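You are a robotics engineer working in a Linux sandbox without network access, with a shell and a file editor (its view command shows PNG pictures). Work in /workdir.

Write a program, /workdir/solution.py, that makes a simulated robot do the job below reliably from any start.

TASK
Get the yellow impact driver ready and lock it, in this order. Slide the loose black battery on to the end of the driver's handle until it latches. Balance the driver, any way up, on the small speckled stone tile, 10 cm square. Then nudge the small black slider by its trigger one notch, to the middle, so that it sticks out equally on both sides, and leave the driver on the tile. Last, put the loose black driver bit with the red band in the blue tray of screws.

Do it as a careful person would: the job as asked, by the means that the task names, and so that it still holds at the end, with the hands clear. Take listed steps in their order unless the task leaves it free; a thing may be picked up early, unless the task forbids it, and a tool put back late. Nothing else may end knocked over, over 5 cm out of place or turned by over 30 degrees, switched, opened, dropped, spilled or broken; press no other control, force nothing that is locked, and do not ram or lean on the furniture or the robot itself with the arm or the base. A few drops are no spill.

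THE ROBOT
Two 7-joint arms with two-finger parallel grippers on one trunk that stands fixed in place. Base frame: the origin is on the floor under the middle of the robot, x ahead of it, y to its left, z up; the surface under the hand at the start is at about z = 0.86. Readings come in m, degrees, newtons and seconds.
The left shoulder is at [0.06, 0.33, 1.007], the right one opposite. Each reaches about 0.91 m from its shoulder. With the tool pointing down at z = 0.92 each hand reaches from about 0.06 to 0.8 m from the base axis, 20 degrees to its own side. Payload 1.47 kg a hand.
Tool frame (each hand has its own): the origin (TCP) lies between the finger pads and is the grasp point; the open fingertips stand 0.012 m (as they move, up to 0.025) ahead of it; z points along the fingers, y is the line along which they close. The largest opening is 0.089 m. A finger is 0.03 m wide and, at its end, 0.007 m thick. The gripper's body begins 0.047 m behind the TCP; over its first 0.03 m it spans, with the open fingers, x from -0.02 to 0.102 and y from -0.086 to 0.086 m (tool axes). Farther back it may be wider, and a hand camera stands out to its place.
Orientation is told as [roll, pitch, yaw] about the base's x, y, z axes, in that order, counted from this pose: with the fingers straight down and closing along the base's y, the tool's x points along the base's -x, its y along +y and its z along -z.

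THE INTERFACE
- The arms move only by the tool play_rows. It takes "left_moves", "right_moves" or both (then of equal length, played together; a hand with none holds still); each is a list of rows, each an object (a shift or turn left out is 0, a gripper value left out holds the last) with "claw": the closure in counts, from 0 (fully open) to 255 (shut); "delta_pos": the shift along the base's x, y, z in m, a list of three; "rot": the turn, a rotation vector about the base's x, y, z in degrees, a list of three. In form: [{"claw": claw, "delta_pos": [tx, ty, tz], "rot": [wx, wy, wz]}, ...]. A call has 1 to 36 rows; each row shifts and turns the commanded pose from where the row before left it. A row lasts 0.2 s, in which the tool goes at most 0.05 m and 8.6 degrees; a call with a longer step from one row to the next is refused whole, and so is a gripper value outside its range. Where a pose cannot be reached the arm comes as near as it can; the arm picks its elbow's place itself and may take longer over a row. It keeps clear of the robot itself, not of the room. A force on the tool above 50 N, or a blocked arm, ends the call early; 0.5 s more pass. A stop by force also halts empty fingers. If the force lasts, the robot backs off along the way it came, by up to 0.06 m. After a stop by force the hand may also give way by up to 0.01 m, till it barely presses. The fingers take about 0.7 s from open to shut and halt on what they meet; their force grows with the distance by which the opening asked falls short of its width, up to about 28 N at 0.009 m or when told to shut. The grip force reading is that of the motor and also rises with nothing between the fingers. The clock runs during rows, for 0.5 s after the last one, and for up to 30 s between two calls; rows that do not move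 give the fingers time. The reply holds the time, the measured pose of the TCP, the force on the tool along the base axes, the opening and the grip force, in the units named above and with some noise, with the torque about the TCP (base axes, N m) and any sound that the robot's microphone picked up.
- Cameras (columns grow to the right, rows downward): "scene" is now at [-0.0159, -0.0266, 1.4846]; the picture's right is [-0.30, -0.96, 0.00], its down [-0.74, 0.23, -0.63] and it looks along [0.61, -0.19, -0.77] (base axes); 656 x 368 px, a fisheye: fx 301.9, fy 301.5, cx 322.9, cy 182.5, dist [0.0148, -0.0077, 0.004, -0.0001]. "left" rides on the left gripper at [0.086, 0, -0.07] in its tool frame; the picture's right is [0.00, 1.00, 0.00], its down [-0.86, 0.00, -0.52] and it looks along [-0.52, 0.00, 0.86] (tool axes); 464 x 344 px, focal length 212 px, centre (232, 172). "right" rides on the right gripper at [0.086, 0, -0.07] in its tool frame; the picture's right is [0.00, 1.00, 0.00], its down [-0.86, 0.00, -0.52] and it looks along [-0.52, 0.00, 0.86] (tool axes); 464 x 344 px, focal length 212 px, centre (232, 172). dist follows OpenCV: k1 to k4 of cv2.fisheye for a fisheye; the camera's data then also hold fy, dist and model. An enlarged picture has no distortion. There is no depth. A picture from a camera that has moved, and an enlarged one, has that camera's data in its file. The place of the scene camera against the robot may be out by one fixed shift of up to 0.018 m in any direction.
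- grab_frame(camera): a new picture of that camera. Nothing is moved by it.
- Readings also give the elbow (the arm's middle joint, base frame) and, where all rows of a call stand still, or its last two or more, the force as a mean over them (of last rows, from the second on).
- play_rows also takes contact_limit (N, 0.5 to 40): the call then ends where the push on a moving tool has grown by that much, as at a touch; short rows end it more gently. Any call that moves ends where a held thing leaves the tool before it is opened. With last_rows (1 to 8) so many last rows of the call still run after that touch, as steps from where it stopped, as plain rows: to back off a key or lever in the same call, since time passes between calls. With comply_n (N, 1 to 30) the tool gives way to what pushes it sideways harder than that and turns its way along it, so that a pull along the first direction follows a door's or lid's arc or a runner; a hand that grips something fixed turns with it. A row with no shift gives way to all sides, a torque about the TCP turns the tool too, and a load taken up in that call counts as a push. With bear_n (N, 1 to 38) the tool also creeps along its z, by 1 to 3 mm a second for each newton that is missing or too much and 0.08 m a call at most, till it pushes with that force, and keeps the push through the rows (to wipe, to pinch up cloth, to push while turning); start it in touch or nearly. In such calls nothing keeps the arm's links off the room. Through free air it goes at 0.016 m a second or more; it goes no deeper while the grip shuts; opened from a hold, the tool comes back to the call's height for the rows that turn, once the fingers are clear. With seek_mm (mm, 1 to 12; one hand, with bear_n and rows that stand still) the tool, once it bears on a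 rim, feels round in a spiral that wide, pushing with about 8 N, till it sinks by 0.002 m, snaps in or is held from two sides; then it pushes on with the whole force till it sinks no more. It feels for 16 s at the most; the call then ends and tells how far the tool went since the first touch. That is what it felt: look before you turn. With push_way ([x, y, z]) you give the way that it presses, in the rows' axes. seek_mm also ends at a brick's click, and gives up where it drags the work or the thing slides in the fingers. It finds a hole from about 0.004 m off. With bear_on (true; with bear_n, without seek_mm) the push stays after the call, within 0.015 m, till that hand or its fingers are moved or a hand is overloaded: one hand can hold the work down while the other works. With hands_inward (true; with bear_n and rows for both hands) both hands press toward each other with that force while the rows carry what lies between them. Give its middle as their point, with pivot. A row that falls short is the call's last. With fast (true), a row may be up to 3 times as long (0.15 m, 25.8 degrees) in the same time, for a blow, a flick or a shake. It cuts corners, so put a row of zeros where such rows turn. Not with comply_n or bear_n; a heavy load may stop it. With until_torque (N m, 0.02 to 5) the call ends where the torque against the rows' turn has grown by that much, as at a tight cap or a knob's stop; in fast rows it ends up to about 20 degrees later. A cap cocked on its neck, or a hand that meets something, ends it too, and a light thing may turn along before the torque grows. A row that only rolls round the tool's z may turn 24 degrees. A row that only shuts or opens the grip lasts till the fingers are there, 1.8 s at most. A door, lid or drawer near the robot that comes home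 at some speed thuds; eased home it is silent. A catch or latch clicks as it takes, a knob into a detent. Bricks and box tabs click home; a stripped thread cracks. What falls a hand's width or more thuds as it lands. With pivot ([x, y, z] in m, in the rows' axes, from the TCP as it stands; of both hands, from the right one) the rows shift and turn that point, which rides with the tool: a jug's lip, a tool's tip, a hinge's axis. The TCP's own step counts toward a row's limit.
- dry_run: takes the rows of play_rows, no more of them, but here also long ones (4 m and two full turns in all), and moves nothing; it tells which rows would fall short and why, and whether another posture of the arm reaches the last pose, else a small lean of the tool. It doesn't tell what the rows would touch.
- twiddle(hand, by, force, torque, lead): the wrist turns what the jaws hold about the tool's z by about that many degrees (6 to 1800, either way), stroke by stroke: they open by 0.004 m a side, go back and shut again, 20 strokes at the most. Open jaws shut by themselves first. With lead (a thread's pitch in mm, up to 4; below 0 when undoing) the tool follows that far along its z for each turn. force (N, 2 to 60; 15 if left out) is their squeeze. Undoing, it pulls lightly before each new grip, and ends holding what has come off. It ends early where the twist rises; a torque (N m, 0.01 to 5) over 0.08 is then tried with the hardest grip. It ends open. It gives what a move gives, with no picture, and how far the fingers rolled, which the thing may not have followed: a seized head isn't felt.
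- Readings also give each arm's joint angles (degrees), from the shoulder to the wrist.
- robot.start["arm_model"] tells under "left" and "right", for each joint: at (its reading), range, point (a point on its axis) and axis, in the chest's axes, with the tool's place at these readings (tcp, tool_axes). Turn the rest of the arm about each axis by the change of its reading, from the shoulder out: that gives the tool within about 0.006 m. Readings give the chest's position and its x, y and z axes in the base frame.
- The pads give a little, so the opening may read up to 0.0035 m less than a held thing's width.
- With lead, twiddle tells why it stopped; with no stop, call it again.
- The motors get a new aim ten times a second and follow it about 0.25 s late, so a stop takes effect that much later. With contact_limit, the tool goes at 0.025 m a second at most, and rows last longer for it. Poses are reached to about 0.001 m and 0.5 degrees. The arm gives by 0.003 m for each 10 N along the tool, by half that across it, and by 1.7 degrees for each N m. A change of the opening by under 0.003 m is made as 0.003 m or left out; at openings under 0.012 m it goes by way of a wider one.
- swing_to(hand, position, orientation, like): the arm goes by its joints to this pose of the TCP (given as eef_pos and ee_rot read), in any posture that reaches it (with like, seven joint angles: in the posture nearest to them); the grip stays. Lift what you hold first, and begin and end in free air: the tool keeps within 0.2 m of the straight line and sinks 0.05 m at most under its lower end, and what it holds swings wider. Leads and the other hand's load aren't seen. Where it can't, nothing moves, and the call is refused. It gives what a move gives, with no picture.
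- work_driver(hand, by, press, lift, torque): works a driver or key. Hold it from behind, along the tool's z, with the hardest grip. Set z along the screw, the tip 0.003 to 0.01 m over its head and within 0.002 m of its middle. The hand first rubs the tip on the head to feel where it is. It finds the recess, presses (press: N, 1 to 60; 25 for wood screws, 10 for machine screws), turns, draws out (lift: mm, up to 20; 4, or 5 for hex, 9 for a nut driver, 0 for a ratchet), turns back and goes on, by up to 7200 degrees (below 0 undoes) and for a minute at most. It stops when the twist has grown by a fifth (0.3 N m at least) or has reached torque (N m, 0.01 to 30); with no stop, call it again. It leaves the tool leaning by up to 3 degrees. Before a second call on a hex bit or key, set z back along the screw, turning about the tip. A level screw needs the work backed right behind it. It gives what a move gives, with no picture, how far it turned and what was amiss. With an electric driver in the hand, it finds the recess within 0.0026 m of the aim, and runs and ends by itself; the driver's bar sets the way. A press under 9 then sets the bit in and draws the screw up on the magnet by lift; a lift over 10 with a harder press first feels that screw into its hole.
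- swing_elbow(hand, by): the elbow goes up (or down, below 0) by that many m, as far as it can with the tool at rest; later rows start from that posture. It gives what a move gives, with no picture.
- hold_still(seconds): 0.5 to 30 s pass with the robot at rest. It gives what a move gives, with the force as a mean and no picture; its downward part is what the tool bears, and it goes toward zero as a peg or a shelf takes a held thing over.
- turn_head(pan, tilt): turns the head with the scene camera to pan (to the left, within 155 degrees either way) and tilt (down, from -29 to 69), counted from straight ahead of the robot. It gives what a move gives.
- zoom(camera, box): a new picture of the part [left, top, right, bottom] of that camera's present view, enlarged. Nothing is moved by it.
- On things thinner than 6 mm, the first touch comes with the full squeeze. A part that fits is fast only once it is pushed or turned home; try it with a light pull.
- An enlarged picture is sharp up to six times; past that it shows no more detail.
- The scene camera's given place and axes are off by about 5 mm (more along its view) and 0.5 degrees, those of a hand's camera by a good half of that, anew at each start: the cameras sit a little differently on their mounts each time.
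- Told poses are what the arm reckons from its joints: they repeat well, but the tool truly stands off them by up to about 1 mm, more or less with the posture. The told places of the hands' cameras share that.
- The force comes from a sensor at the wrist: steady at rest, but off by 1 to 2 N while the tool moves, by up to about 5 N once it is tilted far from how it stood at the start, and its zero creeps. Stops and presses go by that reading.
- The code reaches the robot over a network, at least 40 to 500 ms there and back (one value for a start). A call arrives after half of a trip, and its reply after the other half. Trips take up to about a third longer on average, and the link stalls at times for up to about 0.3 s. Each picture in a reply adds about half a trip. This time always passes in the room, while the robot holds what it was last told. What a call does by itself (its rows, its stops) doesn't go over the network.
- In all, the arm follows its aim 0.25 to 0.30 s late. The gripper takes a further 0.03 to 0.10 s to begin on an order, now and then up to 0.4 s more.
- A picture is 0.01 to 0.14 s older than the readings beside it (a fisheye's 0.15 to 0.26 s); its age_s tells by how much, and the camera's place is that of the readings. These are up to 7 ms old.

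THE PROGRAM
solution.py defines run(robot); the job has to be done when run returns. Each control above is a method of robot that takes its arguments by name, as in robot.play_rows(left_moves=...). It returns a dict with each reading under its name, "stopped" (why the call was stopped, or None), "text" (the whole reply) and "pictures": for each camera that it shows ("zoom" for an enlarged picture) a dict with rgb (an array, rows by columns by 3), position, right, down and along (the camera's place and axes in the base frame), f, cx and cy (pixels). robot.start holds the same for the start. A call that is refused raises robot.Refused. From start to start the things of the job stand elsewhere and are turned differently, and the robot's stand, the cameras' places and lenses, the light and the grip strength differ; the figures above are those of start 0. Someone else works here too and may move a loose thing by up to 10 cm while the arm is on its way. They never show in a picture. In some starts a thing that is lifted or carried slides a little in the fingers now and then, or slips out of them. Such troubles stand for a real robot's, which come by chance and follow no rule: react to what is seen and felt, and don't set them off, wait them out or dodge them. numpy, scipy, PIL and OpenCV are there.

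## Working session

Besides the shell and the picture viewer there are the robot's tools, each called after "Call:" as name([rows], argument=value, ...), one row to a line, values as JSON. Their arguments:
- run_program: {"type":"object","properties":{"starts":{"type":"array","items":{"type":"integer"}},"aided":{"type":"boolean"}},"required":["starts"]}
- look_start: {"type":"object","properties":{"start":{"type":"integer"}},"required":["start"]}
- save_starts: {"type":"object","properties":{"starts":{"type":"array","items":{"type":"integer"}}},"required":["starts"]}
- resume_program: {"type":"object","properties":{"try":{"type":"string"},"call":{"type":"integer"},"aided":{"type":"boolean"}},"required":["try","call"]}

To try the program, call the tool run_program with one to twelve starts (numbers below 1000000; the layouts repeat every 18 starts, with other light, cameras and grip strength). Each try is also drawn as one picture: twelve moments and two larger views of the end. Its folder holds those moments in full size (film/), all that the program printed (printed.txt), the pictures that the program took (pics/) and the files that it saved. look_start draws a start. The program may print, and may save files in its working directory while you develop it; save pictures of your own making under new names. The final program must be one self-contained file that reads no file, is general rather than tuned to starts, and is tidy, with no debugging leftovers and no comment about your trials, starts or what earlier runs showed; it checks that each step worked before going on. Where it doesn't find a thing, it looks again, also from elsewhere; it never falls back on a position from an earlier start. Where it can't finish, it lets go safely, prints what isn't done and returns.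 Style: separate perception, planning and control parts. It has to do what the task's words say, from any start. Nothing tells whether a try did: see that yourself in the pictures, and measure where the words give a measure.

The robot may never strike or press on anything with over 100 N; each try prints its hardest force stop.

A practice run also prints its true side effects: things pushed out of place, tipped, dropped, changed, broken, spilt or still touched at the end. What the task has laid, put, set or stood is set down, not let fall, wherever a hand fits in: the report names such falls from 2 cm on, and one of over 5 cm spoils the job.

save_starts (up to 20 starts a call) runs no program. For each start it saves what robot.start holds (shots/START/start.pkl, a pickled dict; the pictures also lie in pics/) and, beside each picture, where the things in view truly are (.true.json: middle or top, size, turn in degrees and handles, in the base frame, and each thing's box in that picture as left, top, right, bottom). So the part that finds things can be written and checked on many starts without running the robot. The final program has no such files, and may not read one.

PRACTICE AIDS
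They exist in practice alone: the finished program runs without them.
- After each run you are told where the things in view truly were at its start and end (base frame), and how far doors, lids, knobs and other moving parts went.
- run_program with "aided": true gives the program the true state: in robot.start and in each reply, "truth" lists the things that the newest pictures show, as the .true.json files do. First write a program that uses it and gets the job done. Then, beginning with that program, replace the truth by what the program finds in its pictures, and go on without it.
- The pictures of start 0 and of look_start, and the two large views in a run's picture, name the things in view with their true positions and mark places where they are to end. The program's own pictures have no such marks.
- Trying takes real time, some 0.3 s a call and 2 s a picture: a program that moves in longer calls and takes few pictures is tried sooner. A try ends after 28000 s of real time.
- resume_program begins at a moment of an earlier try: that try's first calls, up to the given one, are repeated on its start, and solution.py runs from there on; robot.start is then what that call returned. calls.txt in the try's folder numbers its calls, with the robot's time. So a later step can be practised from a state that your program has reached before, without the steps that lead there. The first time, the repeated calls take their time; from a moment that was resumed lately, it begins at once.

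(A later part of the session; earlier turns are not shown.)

```bash
cd /workdir; mkdir -p dev; cat > dev/summ.py <<'E'
import json,sys,glob,pickle
for s in map(int,sys.argv[1:]):
    th={}
    for c in ['scene','right','left']:
        for t in json.load(open(f'shots/{s}/pics/000_{c}.true.json'))['things']:
            th.setdefault(t['name'],t)
    st=pickle.load(open(f'shots/{s}/start.pkl','rb'))
    print('== start',s, st['left_eef_pos'],st['right_eef_pos'],st['head pan, tilt'])
    for n,t in sorted(th.items()):
        print('  ',n,{k:v for k,v in t.items() if k not in('name','box','corners','own_corners','moves','shut_open')})
E
python3 dev/summ.py $(seq 0 17)
```

```text
== start 0 [0.367, 0.1367, 1.2367] [0.3468, -0.1801, 1.2168] [-17.2, 50.6]
   black countertop sample {'centre': [0.356, 0.093, 0.87], 'size': [0.1, 0.1, 0.02], 'yaw': 111.0, 'tilt': 0, 'foot_top_z': [0.86, 0.88]}
   cabinet screw {'centre': [0.591, 0.049, 0.868], 'size': [0.063, 0.01, 0.009], 'yaw': -88.0, 'tilt': 0, 'foot_top_z': [0.864, 0.873]}
   caulking gun {'centre': [0.413, -0.412, 0.881], 'size': [0.054, 0.165, 0.465], 'yaw': 10.0, 'tilt': 90, 'foot_top_z': [0.844, 0.918], 'handles': [[0.419, -0.301, 0.878]]}
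   caulking gun trigger {'centre': [0.425, -0.354, 0.878], 'handles': [[0.448, -0.355, 0.876]], 'axis': [0.12, 0.02, 0.99], 'pivot': [0.365, -0.351, 0.886], 'now': -0.0}
   driver bit {'centre': [0.388, 0.194, 0.864], 'size': [0.081, 0.006, 0.007], 'yaw': 13.0, 'tilt': 0, 'foot_top_z': [0.86, 0.867]}
   screw tray {'centre': [0.62, 0.0, 0.877], 'size': [0.18, 0.13, 0.035], 'yaw': -90.0, 'tilt': 0, 'foot_top_z': [0.86, 0.895]}
   tack cloth {'centre': [0.368, 0.347, 0.863], 'top_z': 0.865, 'lies_open': 1.0}
   yellow impact driver {'centre': [0.44, -0.15, 0.948], 'size': [0.19, 0.061, 0.176], 'yaw': 180.0, 'tilt': 0, 'foot_top_z': [0.86, 1.036], 'handles': [[0.48, -0.15, 0.977]]}
   yellow impact driver battery {'centre': [0.365, -0.08, 0.883], 'size': [0.114, 0.074, 0.046], 'yaw': -180.0, 'tilt': 0, 'foot_top_z': [0.86, 0.906]}
   yellow impact driver direction slider {'centre': [0.469, -0.146, 0.918], 'handles': [[0.469, -0.122, 0.917]], 'axis': [0.0, 1.0, 0.0], 'now': 0.004}
   yellow impact driver trigger {'centre': [0.448, -0.15, 0.938], 'handles': [[0.44, -0.15, 0.938]], 'axis': [1.0, 0.0, 0.0], 'now': -0.0}
== start 1 [0.3675, 0.1346, 1.1915] [0.3611, -0.1515, 1.2306] [16.2, 68.8]
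   black countertop sample {'centre': [0.377, 0.169, 0.87], 'size': [0.1, 0.1, 0.02], 'yaw': -3.0, 'tilt': 0, 'foot_top_z': [0.86, 0.88]}
   cabinet screw {'centre': [0.53, 0.113, 0.868], 'size': [0.063, 0.01, 0.009], 'yaw': -81.0, 'tilt': 0, 'foot_top_z': [0.864, 0.873]}
   caulking gun {'centre': [0.363, -0.363, 0.881], 'size': [0.054, 0.165, 0.465], 'yaw': 10.0, 'tilt': 90, 'foot_top_z': [0.844, 0.918], 'handles': [[0.368, -0.251, 0.878]]}
   caulking gun trigger {'centre': [0.375, -0.304, 0.878], 'handles': [[0.398, -0.305, 0.876]], 'axis': [0.12, 0.02, 0.99], 'pivot': [0.315, -0.301, 0.886], 'now': -0.0}
   driver bit {'centre': [0.242, 0.109, 0.864], 'size': [0.081, 0.006, 0.007], 'yaw': -124.0, 'tilt': 0, 'foot_top_z': [0.86, 0.867]}
   microfiber cloth {'centre': [0.551, 0.33, 0.866], 'top_z': 0.872, 'lies_open': 0.52}
   screw tray {'centre': [0.564, 0.068, 0.877], 'size': [0.18, 0.13, 0.035], 'yaw': -84.0, 'tilt': 0, 'foot_top_z': [0.86, 0.895]}
   tack cloth {'centre': [0.318, 0.396, 0.863], 'top_z': 0.865, 'lies_open': 1.0}
   yellow impact driver {'centre': [0.39, -0.1, 0.948], 'size': [0.19, 0.061, 0.176], 'yaw': 180.0, 'tilt': 0, 'foot_top_z': [0.86, 1.036], 'handles': [[0.43, -0.1, 0.977]]}
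   yellow impact driver battery {'centre': [0.315, -0.03, 0.883], 'size': [0.114, 0.074, 0.046], 'yaw': 180.0, 'tilt': 0, 'foot_top_z': [0.86, 0.906]}
   yellow impact driver direction slider {'centre': [0.419, -0.096, 0.918], 'handles': [[0.419, -0.072, 0.917]], 'axis': [0.0, 1.0, 0.0], 'now': 0.004}
   yellow impact driver trigger {'centre': [0.398, -0.1, 0.938], 'handles': [[0.39, -0.1, 0.938]], 'axis': [1.0, 0.0, 0.0], 'now': -0.0}
== start 2 [0.3358, 0.2027, 1.1699] [0.314, -0.0656, 1.2593] [7.6, 64.6]
   black countertop sample {'centre': [0.279, 0.141, 0.87], 'size': [0.1, 0.1, 0.02], 'yaw': -96.0, 'tilt': 0, 'foot_top_z': [0.86, 0.88]}
   cabinet screw {'centre': [0.5, 0.078, 0.868], 'size': [0.063, 0.01, 0.009], 'yaw': 61.0, 'tilt': 0, 'foot_top_z': [0.864, 0.873]}
   driver bit {'centre': [0.28, 0.303, 0.864], 'size': [0.081, 0.006, 0.007], 'yaw': -27.0, 'tilt': 0, 'foot_top_z': [0.86, 0.867]}
   microfiber cloth {'centre': [0.552, 0.38, 0.866], 'top_z': 0.872, 'lies_open': 0.52}
   screw tray {'centre': [0.529, 0.117, 0.877], 'size': [0.18, 0.13, 0.035], 'yaw': 67.0, 'tilt': 0, 'foot_top_z': [0.86, 0.895]}
   tack cloth {'centre': [0.318, 0.446, 0.863], 'top_z': 0.865, 'lies_open': 1.0}
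   yellow impact driver {'centre': [0.39, -0.05, 0.948], 'size': [0.19, 0.061, 0.176], 'yaw': 180.0, 'tilt': 0, 'foot_top_z': [0.86, 1.036], 'handles': [[0.43, -0.05, 0.977]]}
   yellow impact driver battery {'centre': [0.315, 0.02, 0.883], 'size': [0.114, 0.074, 0.046], 'yaw': 180.0, 'tilt': 0, 'foot_top_z': [0.86, 0.906]}
   yellow impact driver direction slider {'centre': [0.419, -0.046, 0.918], 'handles': [[0.419, -0.022, 0.917]], 'axis': [0.0, 1.0, 0.0], 'now': 0.004}
   yellow impact driver trigger {'centre': [0.398, -0.05, 0.938], 'handles': [[0.39, -0.05, 0.938]], 'axis': [1.0, 0.0, 0.0], 'now': -0.0}
== start 3 [0.3861, 0.0677, 1.1746] [0.325, -0.2179, 1.269] [-31.9, 67.6]
   black countertop sample {'centre': [0.31, 0.079, 0.87], 'size': [0.1, 0.1, 0.02], 'yaw': 4.0, 'tilt': 0, 'foot_top_z': [0.86, 0.88]}
   cabinet screw {'centre': [0.541, 0.049, 0.868], 'size': [0.063, 0.01, 0.009], 'yaw': -88.0, 'tilt': 0, 'foot_top_z': [0.864, 0.873]}
   caulking gun trigger {'centre': [0.375, -0.354, 0.878], 'handles': [[0.398, -0.355, 0.876]], 'axis': [0.12, 0.02, 0.99], 'pivot': [0.315, -0.351, 0.886], 'now': -0.0}
   driver bit {'centre': [0.514, 0.146, 0.864], 'size': [0.081, 0.006, 0.007], 'yaw': 19.0, 'tilt': 0, 'foot_top_z': [0.86, 0.867]}
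   microfiber cloth {'centre': [0.551, 0.28, 0.866], 'top_z': 0.872, 'lies_open': 0.52}
   screw tray {'centre': [0.57, 0.0, 0.877], 'size': [0.18, 0.13, 0.035], 'yaw': -90.0, 'tilt': 0, 'foot_top_z': [0.86, 0.895]}
   shipping label {'centre': [0.688, -0.03, 0.88], 'size': [0.06, 0.036, 0.001], 'yaw': -90.0, 'tilt': 0, 'foot_top_z': [0.879, 0.88]}
   tack cloth {'centre': [0.318, 0.346, 0.863], 'top_z': 0.865, 'lies_open': 1.0}
   yellow impact driver {'centre': [0.39, -0.15, 0.948], 'size': [0.19, 0.061, 0.176], 'yaw': 180.0, 'tilt': 0, 'foot_top_z': [0.86, 1.036], 'handles': [[0.43, -0.15, 0.977]]}
   yellow impact driver battery {'centre': [0.315, -0.08, 0.883], 'size': [0.114, 0.074, 0.046], 'yaw': 180.0, 'tilt': 0, 'foot_top_z': [0.86, 0.906]}
   yellow impact driver direction slider {'centre': [0.419, -0.146, 0.918], 'handles': [[0.419, -0.122, 0.917]], 'axis': [0.0, 1.0, 0.0], 'now': 0.004}
   yellow impact driver trigger {'centre': [0.398, -0.15, 0.938], 'handles': [[0.39, -0.15, 0.938]], 'axis': [1.0, 0.0, 0.0], 'now': -0.0}
== start 4 [0.306, 0.0948, 1.2601] [0.3587, -0.1569, 1.2184] [12.8, 39.8]
   black countertop sample {'centre': [0.348, 0.163, 0.87], 'size': [0.1, 0.1, 0.02], 'yaw': -106.0, 'tilt': 0, 'foot_top_z': [0.86, 0.88]}
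   cabinet screw {'centre': [0.522, -0.005, 0.868], 'size': [0.063, 0.01, 0.009], 'yaw': 89.0, 'tilt': 0, 'foot_top_z': [0.864, 0.873]}
   caulking gun {'centre': [0.363, -0.362, 0.881], 'size': [0.054, 0.165, 0.465], 'yaw': 10.0, 'tilt': 90, 'foot_top_z': [0.844, 0.918], 'handles': [[0.369, -0.251, 0.878]]}
   caulking gun trigger {'centre': [0.375, -0.304, 0.878], 'handles': [[0.398, -0.305, 0.876]], 'axis': [0.12, 0.02, 0.99], 'pivot': [0.315, -0.301, 0.886], 'now': -0.0}
   driver bit {'centre': [0.316, 0.066, 0.864], 'size': [0.081, 0.006, 0.007], 'yaw': -165.0, 'tilt': 0, 'foot_top_z': [0.86, 0.867]}
   screw tray {'centre': [0.53, 0.043, 0.877], 'size': [0.18, 0.13, 0.035], 'yaw': 95.0, 'tilt': 0, 'foot_top_z': [0.86, 0.895]}
   yellow impact driver {'centre': [0.39, -0.1, 0.948], 'size': [0.19, 0.061, 0.176], 'yaw': 180.0, 'tilt': 0, 'foot_top_z': [0.86, 1.036], 'handles': [[0.43, -0.1, 0.977]]}
   yellow impact driver battery {'centre': [0.315, -0.03, 0.883], 'size': [0.114, 0.074, 0.046], 'yaw': -180.0, 'tilt': 0, 'foot_top_z': [0.86, 0.906]}
   yellow impact driver direction slider {'centre': [0.419, -0.096, 0.918], 'handles': [[0.419, -0.072, 0.917]], 'axis': [0.0, 1.0, 0.0], 'now': 0.004}
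   yellow impact driver trigger {'centre': [0.398, -0.1, 0.938], 'handles': [[0.39, -0.1, 0.938]], 'axis': [1.0, 0.0, 0.0], 'now': -0.0}
== start 5 [0.362, 0.15, 1.234] [0.3465, -0.1814, 1.2438] [-1.5, 47.4]
   black countertop sample {'centre': [0.398, 0.199, 0.87], 'size': [0.1, 0.1, 0.02], 'yaw': 49.0, 'tilt': 0, 'foot_top_z': [0.86, 0.88]}
   cabinet screw {'centre': [0.541, 0.099, 0.868], 'size': [0.063, 0.01, 0.009], 'yaw': -88.0, 'tilt': 0, 'foot_top_z': [0.864, 0.873]}
   caulking gun {'centre': [0.363, -0.363, 0.881], 'size': [0.054, 0.165, 0.465], 'yaw': 10.0, 'tilt': 90, 'foot_top_z': [0.844, 0.918], 'handles': [[0.368, -0.251, 0.878]]}
   caulking gun trigger {'centre': [0.375, -0.304, 0.878], 'handles': [[0.398, -0.305, 0.876]], 'axis': [0.12, 0.02, 0.99], 'pivot': [0.315, -0.301, 0.886], 'now': -0.0}
   driver bit {'centre': [0.26, 0.085, 0.864], 'size': [0.081, 0.006, 0.007], 'yaw': 129.0, 'tilt': 0, 'foot_top_z': [0.86, 0.867]}
   screw tray {'centre': [0.57, 0.05, 0.877], 'size': [0.18, 0.13, 0.035], 'yaw': -90.0, 'tilt': 0, 'foot_top_z': [0.86, 0.895]}
   tack cloth {'centre': [0.318, 0.396, 0.863], 'top_z': 0.865, 'lies_open': 1.0}
   yellow impact driver {'centre': [0.39, -0.1, 0.948], 'size': [0.19, 0.061, 0.176], 'yaw': 180.0, 'tilt': 0, 'foot_top_z': [0.86, 1.036], 'handles': [[0.43, -0.1, 0.977]]}
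   yellow impact driver battery {'centre': [0.315, -0.03, 0.883], 'size': [0.114, 0.074, 0.046], 'yaw': 180.0, 'tilt': 0, 'foot_top_z': [0.86, 0.906]}
   yellow impact driver direction slider {'centre': [0.419, -0.096, 0.918], 'handles': [[0.419, -0.072, 0.917]], 'axis': [0.0, 1.0, 0.0], 'now': 0.004}
   yellow impact driver trigger {'centre': [0.398, -0.1, 0.938], 'handles': [[0.39, -0.1, 0.938]], 'axis': [1.0, 0.0, 0.0], 'now': -0.0}
== start 6 [0.3707, 0.1255, 1.2398] [0.3611, -0.1514, 1.2019] [-21.4, 68.8]
   black countertop sample {'centre': [0.422, 0.228, 0.87], 'size': [0.1, 0.1, 0.02], 'yaw': 104.0, 'tilt': 0, 'foot_top_z': [0.86, 0.88]}
   cabinet screw {'centre': [0.541, 0.099, 0.868], 'size': [0.063, 0.01, 0.009], 'yaw': -88.0, 'tilt': 0, 'foot_top_z': [0.864, 0.873]}
   caulking gun {'centre': [0.363, -0.363, 0.881], 'size': [0.054, 0.165, 0.465], 'yaw': 10.0, 'tilt': 90, 'foot_top_z': [0.844, 0.918], 'handles': [[0.368, -0.251, 0.878]]}
   caulking gun trigger {'centre': [0.375, -0.304, 0.878], 'handles': [[0.398, -0.305, 0.876]], 'axis': [0.12, 0.02, 0.99], 'pivot': [0.315, -0.301, 0.886], 'now': -0.0}
   driver bit {'centre': [0.39, 0.074, 0.864], 'size': [0.081, 0.006, 0.007], 'yaw': 115.0, 'tilt': 0, 'foot_top_z': [0.86, 0.867]}
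   screw tray {'centre': [0.57, 0.05, 0.877], 'size': [0.18, 0.13, 0.035], 'yaw': -90.0, 'tilt': 0, 'foot_top_z': [0.86, 0.895]}
   yellow impact driver {'centre': [0.39, -0.1, 0.948], 'size': [0.19, 0.061, 0.176], 'yaw': 180.0, 'tilt': 0, 'foot_top_z': [0.86, 1.036], 'handles': [[0.43, -0.1, 0.977]]}
   yellow impact driver battery {'centre': [0.315, -0.03, 0.883], 'size': [0.114, 0.074, 0.046], 'yaw': 180.0, 'tilt': 0, 'foot_top_z': [0.86, 0.906]}
   yellow impact driver battery gauge button {'centre': [0.256, -0.012, 0.892], 'handles': [[0.254, -0.012, 0.892]], 'axis': [1.0, 0.0, 0.0], 'now': -0.0}
   yellow impact driver direction slider {'centre': [0.419, -0.096, 0.918], 'handles': [[0.419, -0.072, 0.917]], 'axis': [0.0, 1.0, 0.0], 'now': 0.004}
   yellow impact driver trigger {'centre': [0.398, -0.1, 0.938], 'handles': [[0.39, -0.1, 0.938]], 'axis': [1.0, 0.0, 0.0], 'now': -0.0}
== start 7 [0.3634, 0.1462, 1.2431] [0.3591, -0.157, 1.2414] [7.3, 45.8]
   black countertop sample {'centre': [0.395, 0.24, 0.87], 'size': [0.1, 0.1, 0.02], 'yaw': -72.0, 'tilt': 0, 'foot_top_z': [0.86, 0.88]}
   cabinet screw {'centre': [0.541, 0.099, 0.868], 'size': [0.063, 0.01, 0.009], 'yaw': -88.0, 'tilt': 0, 'foot_top_z': [0.864, 0.873]}
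   caulking gun {'centre': [0.363, -0.362, 0.881], 'size': [0.054, 0.165, 0.465], 'yaw': 10.0, 'tilt': 90, 'foot_top_z': [0.844, 0.918], 'handles': [[0.369, -0.251, 0.878]]}
   caulking gun trigger {'centre': [0.375, -0.304, 0.878], 'handles': [[0.398, -0.305, 0.876]], 'axis': [0.12, 0.02, 0.99], 'pivot': [0.315, -0.301, 0.886], 'now': -0.0}
   driver bit {'centre': [0.259, 0.206, 0.864], 'size': [0.081, 0.006, 0.007], 'yaw': 134.0, 'tilt': 0, 'foot_top_z': [0.86, 0.867]}
   screw tray {'centre': [0.57, 0.05, 0.877], 'size': [0.18, 0.13, 0.035], 'yaw': -90.0, 'tilt': 0, 'foot_top_z': [0.86, 0.895]}
   yellow impact driver {'centre': [0.39, -0.1, 0.948], 'size': [0.19, 0.061, 0.176], 'yaw': 180.0, 'tilt': 0, 'foot_top_z': [0.86, 1.036], 'handles': [[0.43, -0.1, 0.977]]}
   yellow impact driver battery {'centre': [0.315, -0.03, 0.883], 'size': [0.114, 0.074, 0.046], 'yaw': -180.0, 'tilt': 0, 'foot_top_z': [0.86, 0.906]}
   yellow impact driver direction slider {'centre': [0.419, -0.096, 0.918], 'handles': [[0.419, -0.072, 0.917]], 'axis': [0.0, 1.0, 0.0], 'now': 0.004}
   yellow impact driver trigger {'centre': [0.398, -0.1, 0.938], 'handles': [[0.39, -0.1, 0.938]], 'axis': [1.0, 0.0, 0.0], 'now': -0.0}
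== start 8 [0.2991, 0.1151, 1.2698] [0.3255, -0.2173, 1.2088] [-12.1, 67.5]
   black countertop sample {'centre': [0.376, 0.082, 0.87], 'size': [0.1, 0.1, 0.02], 'yaw': 16.0, 'tilt': 0, 'foot_top_z': [0.86, 0.88]}
   caulking gun {'centre': [0.413, -0.363, 0.881], 'size': [0.054, 0.165, 0.465], 'yaw': 10.0, 'tilt': 90, 'foot_top_z': [0.844, 0.918], 'handles': [[0.418, -0.251, 0.878]]}
   caulking gun trigger {'centre': [0.425, -0.304, 0.878], 'handles': [[0.448, -0.305, 0.876]], 'axis': [0.12, 0.02, 0.99], 'pivot': [0.365, -0.301, 0.886], 'now': -0.0}
   driver bit {'centre': [0.477, -0.044, 0.864], 'size': [0.081, 0.006, 0.007], 'yaw': 14.0, 'tilt': 0, 'foot_top_z': [0.86, 0.867]}
   screw tray {'centre': [0.62, 0.05, 0.877], 'size': [0.18, 0.13, 0.035], 'yaw': -90.0, 'tilt': 0, 'foot_top_z': [0.86, 0.895]}
   yellow impact driver {'centre': [0.44, -0.1, 0.948], 'size': [0.19, 0.061, 0.176], 'yaw': 180.0, 'tilt': 0, 'foot_top_z': [0.86, 1.036], 'handles': [[0.48, -0.1, 0.977]]}
   yellow impact driver battery {'centre': [0.365, -0.03, 0.883], 'size': [0.114, 0.074, 0.046], 'yaw': 180.0, 'tilt': 0, 'foot_top_z': [0.86, 0.906]}
   yellow impact driver battery release catch {'centre': [0.306, -0.03, 0.873], 'handles': [[0.304, -0.03, 0.873]], 'axis': [1.0, 0.0, 0.0], 'now': -0.0}
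   yellow impact driver direction slider {'centre': [0.469, -0.096, 0.918], 'handles': [[0.469, -0.072, 0.917]], 'axis': [0.0, 1.0, 0.0], 'now': 0.004}
   yellow impact driver trigger {'centre': [0.448, -0.1, 0.938], 'handles': [[0.44, -0.1, 0.938]], 'axis': [1.0, 0.0, 0.0], 'now': -0.0}
== start 9 [0.3724, 0.1228, 1.2364] [0.3632, -0.1458, 1.186] [30.2, 53.8]
   black countertop sample {'centre': [0.421, 0.226, 0.87], 'size': [0.1, 0.1, 0.02], 'yaw': 82.0, 'tilt': 0, 'foot_top_z': [0.86, 0.88]}
   cabinet screw {'centre': [0.592, 0.029, 0.868], 'size': [0.063, 0.01, 0.009], 'yaw': -85.0, 'tilt': 0, 'foot_top_z': [0.864, 0.873]}
   caulking gun {'centre': [0.413, -0.363, 0.881], 'size': [0.054, 0.165, 0.465], 'yaw': 10.0, 'tilt': 90, 'foot_top_z': [0.844, 0.918], 'handles': [[0.418, -0.251, 0.878]]}
   caulking gun trigger {'centre': [0.425, -0.304, 0.878], 'handles': [[0.448, -0.305, 0.876]], 'axis': [0.12, 0.02, 0.99], 'pivot': [0.365, -0.301, 0.886], 'now': -0.0}
   driver bit {'centre': [0.468, 0.032, 0.864], 'size': [0.081, 0.006, 0.007], 'yaw': -14.0, 'tilt': 0, 'foot_top_z': [0.86, 0.867]}
   screw tray {'centre': [0.62, 0.05, 0.877], 'size': [0.18, 0.13, 0.035], 'yaw': -90.0, 'tilt': 0, 'foot_top_z': [0.86, 0.895]}
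   yellow impact driver {'centre': [0.44, -0.1, 0.948], 'size': [0.19, 0.061, 0.176], 'yaw': 180.0, 'tilt': 0, 'foot_top_z': [0.86, 1.036], 'handles': [[0.48, -0.1, 0.977]]}
   yellow impact driver battery {'centre': [0.365, -0.03, 0.883], 'size': [0.114, 0.074, 0.046], 'yaw': 180.0, 'tilt': 0, 'foot_top_z': [0.86, 0.906]}
   yellow impact driver direction slider {'centre': [0.469, -0.096, 0.918], 'handles': [[0.469, -0.072, 0.917]], 'axis': [0.0, 1.0, 0.0], 'now': 0.004}
   yellow impact driver trigger {'centre': [0.448, -0.1, 0.938], 'handles': [[0.44, -0.1, 0.938]], 'axis': [1.0, 0.0, 0.0], 'now': -0.0}
== start 10 [0.365, 0.1434, 1.241] [0.3405, -0.1934, 1.2493] [8.7, 35.4]
   black countertop sample {'centre': [0.481, 0.221, 0.87], 'size': [0.1, 0.1, 0.02], 'yaw': 171.0, 'tilt': 0, 'foot_top_z': [0.86, 0.88]}
   cabinet screw {'centre': [0.591, 0.148, 0.868], 'size': [0.063, 0.01, 0.009], 'yaw': -88.0, 'tilt': 0, 'foot_top_z': [0.864, 0.873]}
   caulking gun {'centre': [0.413, -0.313, 0.881], 'size': [0.054, 0.165, 0.465], 'yaw': 10.0, 'tilt': 90, 'foot_top_z': [0.844, 0.918], 'handles': [[0.418, -0.201, 0.878]]}
   caulking gun trigger {'centre': [0.425, -0.254, 0.878], 'handles': [[0.448, -0.255, 0.876]], 'axis': [0.12, 0.02, 0.99], 'pivot': [0.365, -0.251, 0.886], 'now': -0.0}
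   driver bit {'centre': [0.306, 0.264, 0.864], 'size': [0.081, 0.006, 0.007], 'yaw': -119.0, 'tilt': 0, 'foot_top_z': [0.86, 0.867]}
   screw tray {'centre': [0.62, 0.1, 0.877], 'size': [0.18, 0.13, 0.035], 'yaw': -90.0, 'tilt': 0, 'foot_top_z': [0.86, 0.895]}
   yellow impact driver {'centre': [0.608, -0.184, 0.948], 'size': [0.19, 0.061, 0.176], 'yaw': -81.0, 'tilt': 0, 'foot_top_z': [0.86, 1.036], 'handles': [[0.602, -0.144, 0.977]]}
   yellow impact driver battery {'centre': [0.365, 0.02, 0.883], 'size': [0.114, 0.074, 0.046], 'yaw': 180.0, 'tilt': 0, 'foot_top_z': [0.86, 0.906]}
   yellow impact driver direction slider {'centre': [0.6, -0.156, 0.918], 'handles': [[0.576, -0.159, 0.917]], 'axis': [-0.99, -0.15, 0.0], 'now': 0.004}
   yellow impact driver trigger {'centre': [0.607, -0.176, 0.938], 'handles': [[0.608, -0.184, 0.938]], 'axis': [-0.15, 0.99, 0.0], 'now': -0.0}
== start 11 [0.3917, -0.0015, 1.1467] [0.3793, -0.3359, 1.1953] [-31.3, 45.1]
   black countertop sample {'centre': [0.406, 0.149, 0.87], 'size': [0.1, 0.1, 0.02], 'yaw': -34.0, 'tilt': 0, 'foot_top_z': [0.86, 0.88]}
   cabinet screw {'centre': [0.509, -0.026, 0.868], 'size': [0.063, 0.01, 0.009], 'yaw': 107.0, 'tilt': 0, 'foot_top_z': [0.864, 0.873]}
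   caulking gun {'centre': [0.363, -0.413, 0.881], 'size': [0.054, 0.165, 0.465], 'yaw': 10.0, 'tilt': 90, 'foot_top_z': [0.844, 0.918], 'handles': [[0.368, -0.301, 0.878]]}
   caulking gun trigger {'centre': [0.375, -0.354, 0.878], 'handles': [[0.398, -0.355, 0.876]], 'axis': [0.12, 0.02, 0.99], 'pivot': [0.315, -0.351, 0.886], 'now': -0.0}
   driver bit {'centre': [0.295, 0.021, 0.864], 'size': [0.081, 0.006, 0.007], 'yaw': -108.0, 'tilt': 0, 'foot_top_z': [0.86, 0.867]}
   screw tray {'centre': [0.505, -0.048, 0.877], 'size': [0.18, 0.13, 0.035], 'yaw': 105.0, 'tilt': 0, 'foot_top_z': [0.86, 0.895]}
   yellow impact driver {'centre': [0.543, -0.315, 0.948], 'size': [0.19, 0.061, 0.176], 'yaw': -91.0, 'tilt': 0, 'foot_top_z': [0.86, 1.036], 'handles': [[0.544, -0.275, 0.977]]}
   yellow impact driver battery {'centre': [0.315, -0.08, 0.883], 'size': [0.114, 0.074, 0.046], 'yaw': 180.0, 'tilt': 0, 'foot_top_z': [0.86, 0.906]}
   yellow impact driver battery gauge button {'centre': [0.256, -0.062, 0.892], 'handles': [[0.254, -0.062, 0.892]], 'axis': [1.0, 0.0, 0.0], 'now': -0.0}
   yellow impact driver direction slider {'centre': [0.54, -0.286, 0.918], 'handles': [[0.516, -0.286, 0.917]], 'axis': [-1.0, 0.01, 0.0], 'now': 0.004}
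   yellow impact driver trigger {'centre': [0.543, -0.308, 0.938], 'handles': [[0.543, -0.315, 0.938]], 'axis': [0.01, 1.0, 0.0], 'now': -0.0}
== start 12 [0.309, 0.084, 1.2425] [0.3352, -0.2027, 1.2383] [-26.3, 34.4]
   black countertop sample {'centre': [0.377, 0.139, 0.87], 'size': [0.1, 0.1, 0.02], 'yaw': -156.0, 'tilt': 0, 'foot_top_z': [0.86, 0.88]}
   caulking gun {'centre': [0.413, -0.413, 0.881], 'size': [0.054, 0.165, 0.465], 'yaw': 10.0, 'tilt': 90, 'foot_top_z': [0.844, 0.918], 'handles': [[0.418, -0.301, 0.878]]}
   caulking gun trigger {'centre': [0.425, -0.354, 0.878], 'handles': [[0.448, -0.355, 0.876]], 'axis': [0.12, 0.02, 0.99], 'pivot': [0.365, -0.351, 0.886], 'now': -0.0}
   driver bit {'centre': [0.329, 0.011, 0.864], 'size': [0.081, 0.006, 0.007], 'yaw': -106.0, 'tilt': 0, 'foot_top_z': [0.86, 0.867]}
   screw tray {'centre': [0.62, 0.0, 0.877], 'size': [0.18, 0.13, 0.035], 'yaw': -90.0, 'tilt': 0, 'foot_top_z': [0.86, 0.895]}
   yellow impact driver {'centre': [0.44, -0.15, 0.948], 'size': [0.19, 0.061, 0.176], 'yaw': 180.0, 'tilt': 0, 'foot_top_z': [0.86, 1.036], 'handles': [[0.48, -0.15, 0.977]]}
   yellow impact driver battery {'centre': [0.365, -0.08, 0.883], 'size': [0.114, 0.074, 0.046], 'yaw': 180.0, 'tilt': 0, 'foot_top_z': [0.86, 0.906]}
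   yellow impact driver direction slider {'centre': [0.469, -0.146, 0.918], 'handles': [[0.469, -0.122, 0.917]], 'axis': [0.0, 1.0, 0.0], 'now': 0.004}
   yellow impact driver trigger {'centre': [0.448, -0.15, 0.938], 'handles': [[0.44, -0.15, 0.938]], 'axis': [1.0, 0.0, 0.0], 'now': -0.0}
== start 13 [0.3011, 0.1096, 1.2608] [0.3512, -0.1739, 1.2467] [16.0, 68.8]
   black countertop sample {'centre': [0.291, 0.086, 0.87], 'size': [0.1, 0.1, 0.02], 'yaw': 90.0, 'tilt': 0, 'foot_top_z': [0.86, 0.88]}
   caulking gun {'centre': [0.363, -0.363, 0.881], 'size': [0.054, 0.165, 0.465], 'yaw': 10.0, 'tilt': 90, 'foot_top_z': [0.844, 0.918], 'handles': [[0.368, -0.251, 0.878]]}
   caulking gun trigger {'centre': [0.375, -0.304, 0.878], 'handles': [[0.398, -0.305, 0.876]], 'axis': [0.12, 0.02, 0.99], 'pivot': [0.315, -0.301, 0.886], 'now': -0.0}
   driver bit {'centre': [0.407, 0.202, 0.864], 'size': [0.081, 0.006, 0.007], 'yaw': 126.0, 'tilt': 0, 'foot_top_z': [0.86, 0.867]}
   screw tray {'centre': [0.57, 0.05, 0.877], 'size': [0.18, 0.13, 0.035], 'yaw': -90.0, 'tilt': 0, 'foot_top_z': [0.86, 0.895]}
   yellow impact driver {'centre': [0.39, -0.1, 0.948], 'size': [0.19, 0.061, 0.176], 'yaw': 180.0, 'tilt': 0, 'foot_top_z': [0.86, 1.036], 'handles': [[0.43, -0.1, 0.977]]}
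   yellow impact driver battery {'centre': [0.315, -0.03, 0.883], 'size': [0.114, 0.074, 0.046], 'yaw': 180.0, 'tilt': 0, 'foot_top_z': [0.86, 0.906]}
   yellow impact driver direction slider {'centre': [0.419, -0.096, 0.918], 'handles': [[0.419, -0.072, 0.917]], 'axis': [0.0, 1.0, 0.0], 'now': 0.004}
   yellow impact driver trigger {'centre': [0.398, -0.1, 0.938], 'handles': [[0.39, -0.1, 0.938]], 'axis': [1.0, 0.0, 0.0], 'now': -0.0}
== start 14 [0.377, 0.1054, 1.2137] [0.3368, -0.2015, 1.2167] [-6.1, 58.3]
   black countertop sample {'centre': [0.423, 0.175, 0.87], 'size': [0.1, 0.1, 0.02], 'yaw': 69.0, 'tilt': 0, 'foot_top_z': [0.86, 0.88]}
   cabinet screw {'centre': [0.541, 0.099, 0.868], 'size': [0.063, 0.01, 0.009], 'yaw': -88.0, 'tilt': 0, 'foot_top_z': [0.864, 0.873]}
   caulking gun {'centre': [0.363, -0.363, 0.881], 'size': [0.054, 0.165, 0.465], 'yaw': 10.0, 'tilt': 90, 'foot_top_z': [0.844, 0.918], 'handles': [[0.368, -0.251, 0.878]]}
   caulking gun trigger {'centre': [0.375, -0.304, 0.878], 'handles': [[0.398, -0.305, 0.876]], 'axis': [0.12, 0.02, 0.99], 'pivot': [0.315, -0.301, 0.886], 'now': -0.0}
   driver bit {'centre': [0.279, 0.241, 0.864], 'size': [0.081, 0.006, 0.007], 'yaw': -148.0, 'tilt': 0, 'foot_top_z': [0.86, 0.867]}
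   microfiber cloth {'centre': [0.551, 0.33, 0.866], 'top_z': 0.872, 'lies_open': 0.52}
   screw tray {'centre': [0.57, 0.05, 0.877], 'size': [0.18, 0.13, 0.035], 'yaw': -90.0, 'tilt': 0, 'foot_top_z': [0.86, 0.895]}
   yellow impact driver {'centre': [0.573, -0.157, 0.948], 'size': [0.19, 0.061, 0.176], 'yaw': -98.0, 'tilt': 0, 'foot_top_z': [0.86, 1.036], 'handles': [[0.579, -0.117, 0.977]]}
   yellow impact driver battery {'centre': [0.315, -0.03, 0.883], 'size': [0.114, 0.074, 0.046], 'yaw': 180.0, 'tilt': 0, 'foot_top_z': [0.86, 0.906]}
   yellow impact driver direction slider {'centre': [0.573, -0.128, 0.918], 'handles': [[0.549, -0.124, 0.917]], 'axis': [-0.99, 0.14, 0.0], 'now': 0.004}
   yellow impact driver trigger {'centre': [0.574, -0.149, 0.938], 'handles': [[0.573, -0.157, 0.938]], 'axis': [0.14, 0.99, 0.0], 'now': -0.0}
== start 15 [0.3852, 0.0675, 1.1894] [0.3422, -0.1902, 1.2118] [-20.2, 62.1]
   black countertop sample {'centre': [0.326, 0.152, 0.87], 'size': [0.1, 0.1, 0.02], 'yaw': 143.0, 'tilt': 0, 'foot_top_z': [0.86, 0.88]}
   cabinet screw {'centre': [0.591, 0.049, 0.868], 'size': [0.063, 0.01, 0.009], 'yaw': -88.0, 'tilt': 0, 'foot_top_z': [0.864, 0.873]}
   caulking gun {'centre': [0.413, -0.412, 0.881], 'size': [0.054, 0.165, 0.465], 'yaw': 10.0, 'tilt': 90, 'foot_top_z': [0.844, 0.918], 'handles': [[0.419, -0.301, 0.878]]}
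   caulking gun trigger {'centre': [0.425, -0.354, 0.878], 'handles': [[0.448, -0.355, 0.876]], 'axis': [0.12, 0.02, 0.99], 'pivot': [0.365, -0.351, 0.886], 'now': -0.0}
   driver bit {'centre': [0.35, 0.0, 0.864], 'size': [0.081, 0.006, 0.007], 'yaw': 20.0, 'tilt': 0, 'foot_top_z': [0.86, 0.867]}
   screw tray {'centre': [0.62, 0.0, 0.877], 'size': [0.18, 0.13, 0.035], 'yaw': -90.0, 'tilt': 0, 'foot_top_z': [0.86, 0.895]}
   tack cloth {'centre': [0.368, 0.347, 0.863], 'top_z': 0.865, 'lies_open': 1.0}
   yellow impact driver {'centre': [0.44, -0.15, 0.948], 'size': [0.19, 0.061, 0.176], 'yaw': 180.0, 'tilt': 0, 'foot_top_z': [0.86, 1.036], 'handles': [[0.48, -0.15, 0.977]]}
   yellow impact driver battery {'centre': [0.365, -0.08, 0.883], 'size': [0.114, 0.074, 0.046], 'yaw': -180.0, 'tilt': 0, 'foot_top_z': [0.86, 0.906]}
   yellow impact driver battery release catch {'centre': [0.306, -0.08, 0.873], 'handles': [[0.304, -0.08, 0.873]], 'axis': [1.0, 0.0, 0.0], 'now': -0.0}
   yellow impact driver direction slider {'centre': [0.469, -0.146, 0.918], 'handles': [[0.469, -0.122, 0.917]], 'axis': [0.0, 1.0, 0.0], 'now': 0.004}
   yellow impact driver trigger {'centre': [0.448, -0.15, 0.938], 'handles': [[0.44, -0.15, 0.938]], 'axis': [1.0, 0.0, 0.0], 'now': -0.0}
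== start 16 [0.3755, 0.109, 1.2311] [0.3192, -0.2257, 1.2247] [-20.7, 68.3]
   black countertop sample {'centre': [0.396, 0.127, 0.87], 'size': [0.1, 0.1, 0.02], 'yaw': -95.0, 'tilt': 0, 'foot_top_z': [0.86, 0.88]}
   cabinet screw {'centre': [0.553, 0.03, 0.868], 'size': [0.063, 0.01, 0.009], 'yaw': -89.0, 'tilt': 0, 'foot_top_z': [0.864, 0.873]}
   caulking gun {'centre': [0.363, -0.413, 0.881], 'size': [0.054, 0.165, 0.465], 'yaw': 10.0, 'tilt': 90, 'foot_top_z': [0.844, 0.918], 'handles': [[0.368, -0.301, 0.878]]}
   caulking gun trigger {'centre': [0.375, -0.354, 0.878], 'handles': [[0.398, -0.355, 0.876]], 'axis': [0.12, 0.02, 0.99], 'pivot': [0.315, -0.351, 0.886], 'now': -0.0}
   driver bit {'centre': [0.314, 0.08, 0.864], 'size': [0.081, 0.006, 0.007], 'yaw': 96.0, 'tilt': 0, 'foot_top_z': [0.86, 0.867]}
   microfiber cloth {'centre': [0.551, 0.28, 0.866], 'top_z': 0.872, 'lies_open': 0.52}
   screw tray {'centre': [0.581, -0.019, 0.877], 'size': [0.18, 0.13, 0.035], 'yaw': -91.0, 'tilt': 0, 'foot_top_z': [0.86, 0.895]}
   tack cloth {'centre': [0.318, 0.346, 0.863], 'top_z': 0.865, 'lies_open': 1.0}
   yellow impact driver {'centre': [0.39, -0.15, 0.948], 'size': [0.19, 0.061, 0.176], 'yaw': 180.0, 'tilt': 0, 'foot_top_z': [0.86, 1.036], 'handles': [[0.43, -0.15, 0.977]]}
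   yellow impact driver battery {'centre': [0.315, -0.08, 0.883], 'size': [0.114, 0.074, 0.046], 'yaw': 180.0, 'tilt': 0, 'foot_top_z': [0.86, 0.906]}
   yellow impact driver direction slider {'centre': [0.419, -0.146, 0.918], 'handles': [[0.419, -0.122, 0.917]], 'axis': [0.0, 1.0, 0.0], 'now': 0.004}
   yellow impact driver trigger {'centre': [0.398, -0.15, 0.938], 'handles': [[0.39, -0.15, 0.938]], 'axis': [1.0, 0.0, 0.0], 'now': -0.0}
== start 17 [0.3616, 0.1502, 1.2483] [0.3514, -0.1727, 1.1841] [12.1, 56.5]
   black countertop sample {'centre': [0.36, 0.094, 0.87], 'size': [0.1, 0.1, 0.02], 'yaw': -12.0, 'tilt': 0, 'foot_top_z': [0.86, 0.88]}
   cabinet screw {'centre': [0.542, 0.029, 0.868], 'size': [0.063, 0.01, 0.009], 'yaw': -85.0, 'tilt': 0, 'foot_top_z': [0.864, 0.873]}
   caulking gun {'centre': [0.363, -0.363, 0.881], 'size': [0.054, 0.165, 0.465], 'yaw': 10.0, 'tilt': 90, 'foot_top_z': [0.844, 0.918], 'handles': [[0.368, -0.251, 0.878]]}
   caulking gun trigger {'centre': [0.375, -0.304, 0.878], 'handles': [[0.398, -0.305, 0.876]], 'axis': [0.12, 0.02, 0.99], 'pivot': [0.315, -0.301, 0.886], 'now': -0.0}
   driver bit {'centre': [0.315, 0.269, 0.864], 'size': [0.081, 0.006, 0.007], 'yaw': -133.0, 'tilt': 0, 'foot_top_z': [0.86, 0.867]}
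   screw tray {'centre': [0.57, 0.05, 0.877], 'size': [0.18, 0.13, 0.035], 'yaw': -90.0, 'tilt': 0, 'foot_top_z': [0.86, 0.895]}
   yellow impact driver {'centre': [0.39, -0.1, 0.948], 'size': [0.19, 0.061, 0.176], 'yaw': 180.0, 'tilt': 0, 'foot_top_z': [0.86, 1.036], 'handles': [[0.43, -0.1, 0.977]]}
   yellow impact driver battery {'centre': [0.315, -0.03, 0.883], 'size': [0.114, 0.074, 0.046], 'yaw': 180.0, 'tilt': 0, 'foot_top_z': [0.86, 0.906]}
   yellow impact driver battery release catch {'centre': [0.256, -0.03, 0.873], 'handles': [[0.254, -0.03, 0.873]], 'axis': [1.0, 0.0, 0.0], 'now': -0.0}
   yellow impact driver direction slider {'centre': [0.419, -0.096, 0.918], 'handles': [[0.419, -0.072, 0.917]], 'axis': [0.0, 1.0, 0.0], 'now': 0.004}
   yellow impact driver trigger {'centre': [0.398, -0.1, 0.938], 'handles': [[0.39, -0.1, 0.938]], 'axis': [1.0, 0.0, 0.0], 'now': -0.0}
```

```bash
cd /workdir; cat > dev/mont.py <<'E'
import sys,pickle,numpy as np,cv2
ims=[]
for s in map(int,sys.argv[2:]):
    st=pickle.load(open(f'shots/{s}/start.pkl','rb'))
    im=st['pictures']['scene']['rgb'].copy()
    cv2.putText(im,str(s),(5,25),0,1,(255,0,0),2)
    ims.append(im)
rows=[np.hstack(ims[i:i+2]) for i in range(0,len(ims),2)]
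cv2.imwrite(sys.argv[1],np.vstack(rows)[...,::-1])
E
python3 dev/mont.py dev/m1.png 0 1 2 3 4 5; python3 dev/mont.py dev/m2.png 6 7 8 9 10 11; python3 dev/mont.py dev/m3.png 12 13 14 15 16 17
```

```text
(no output)
```

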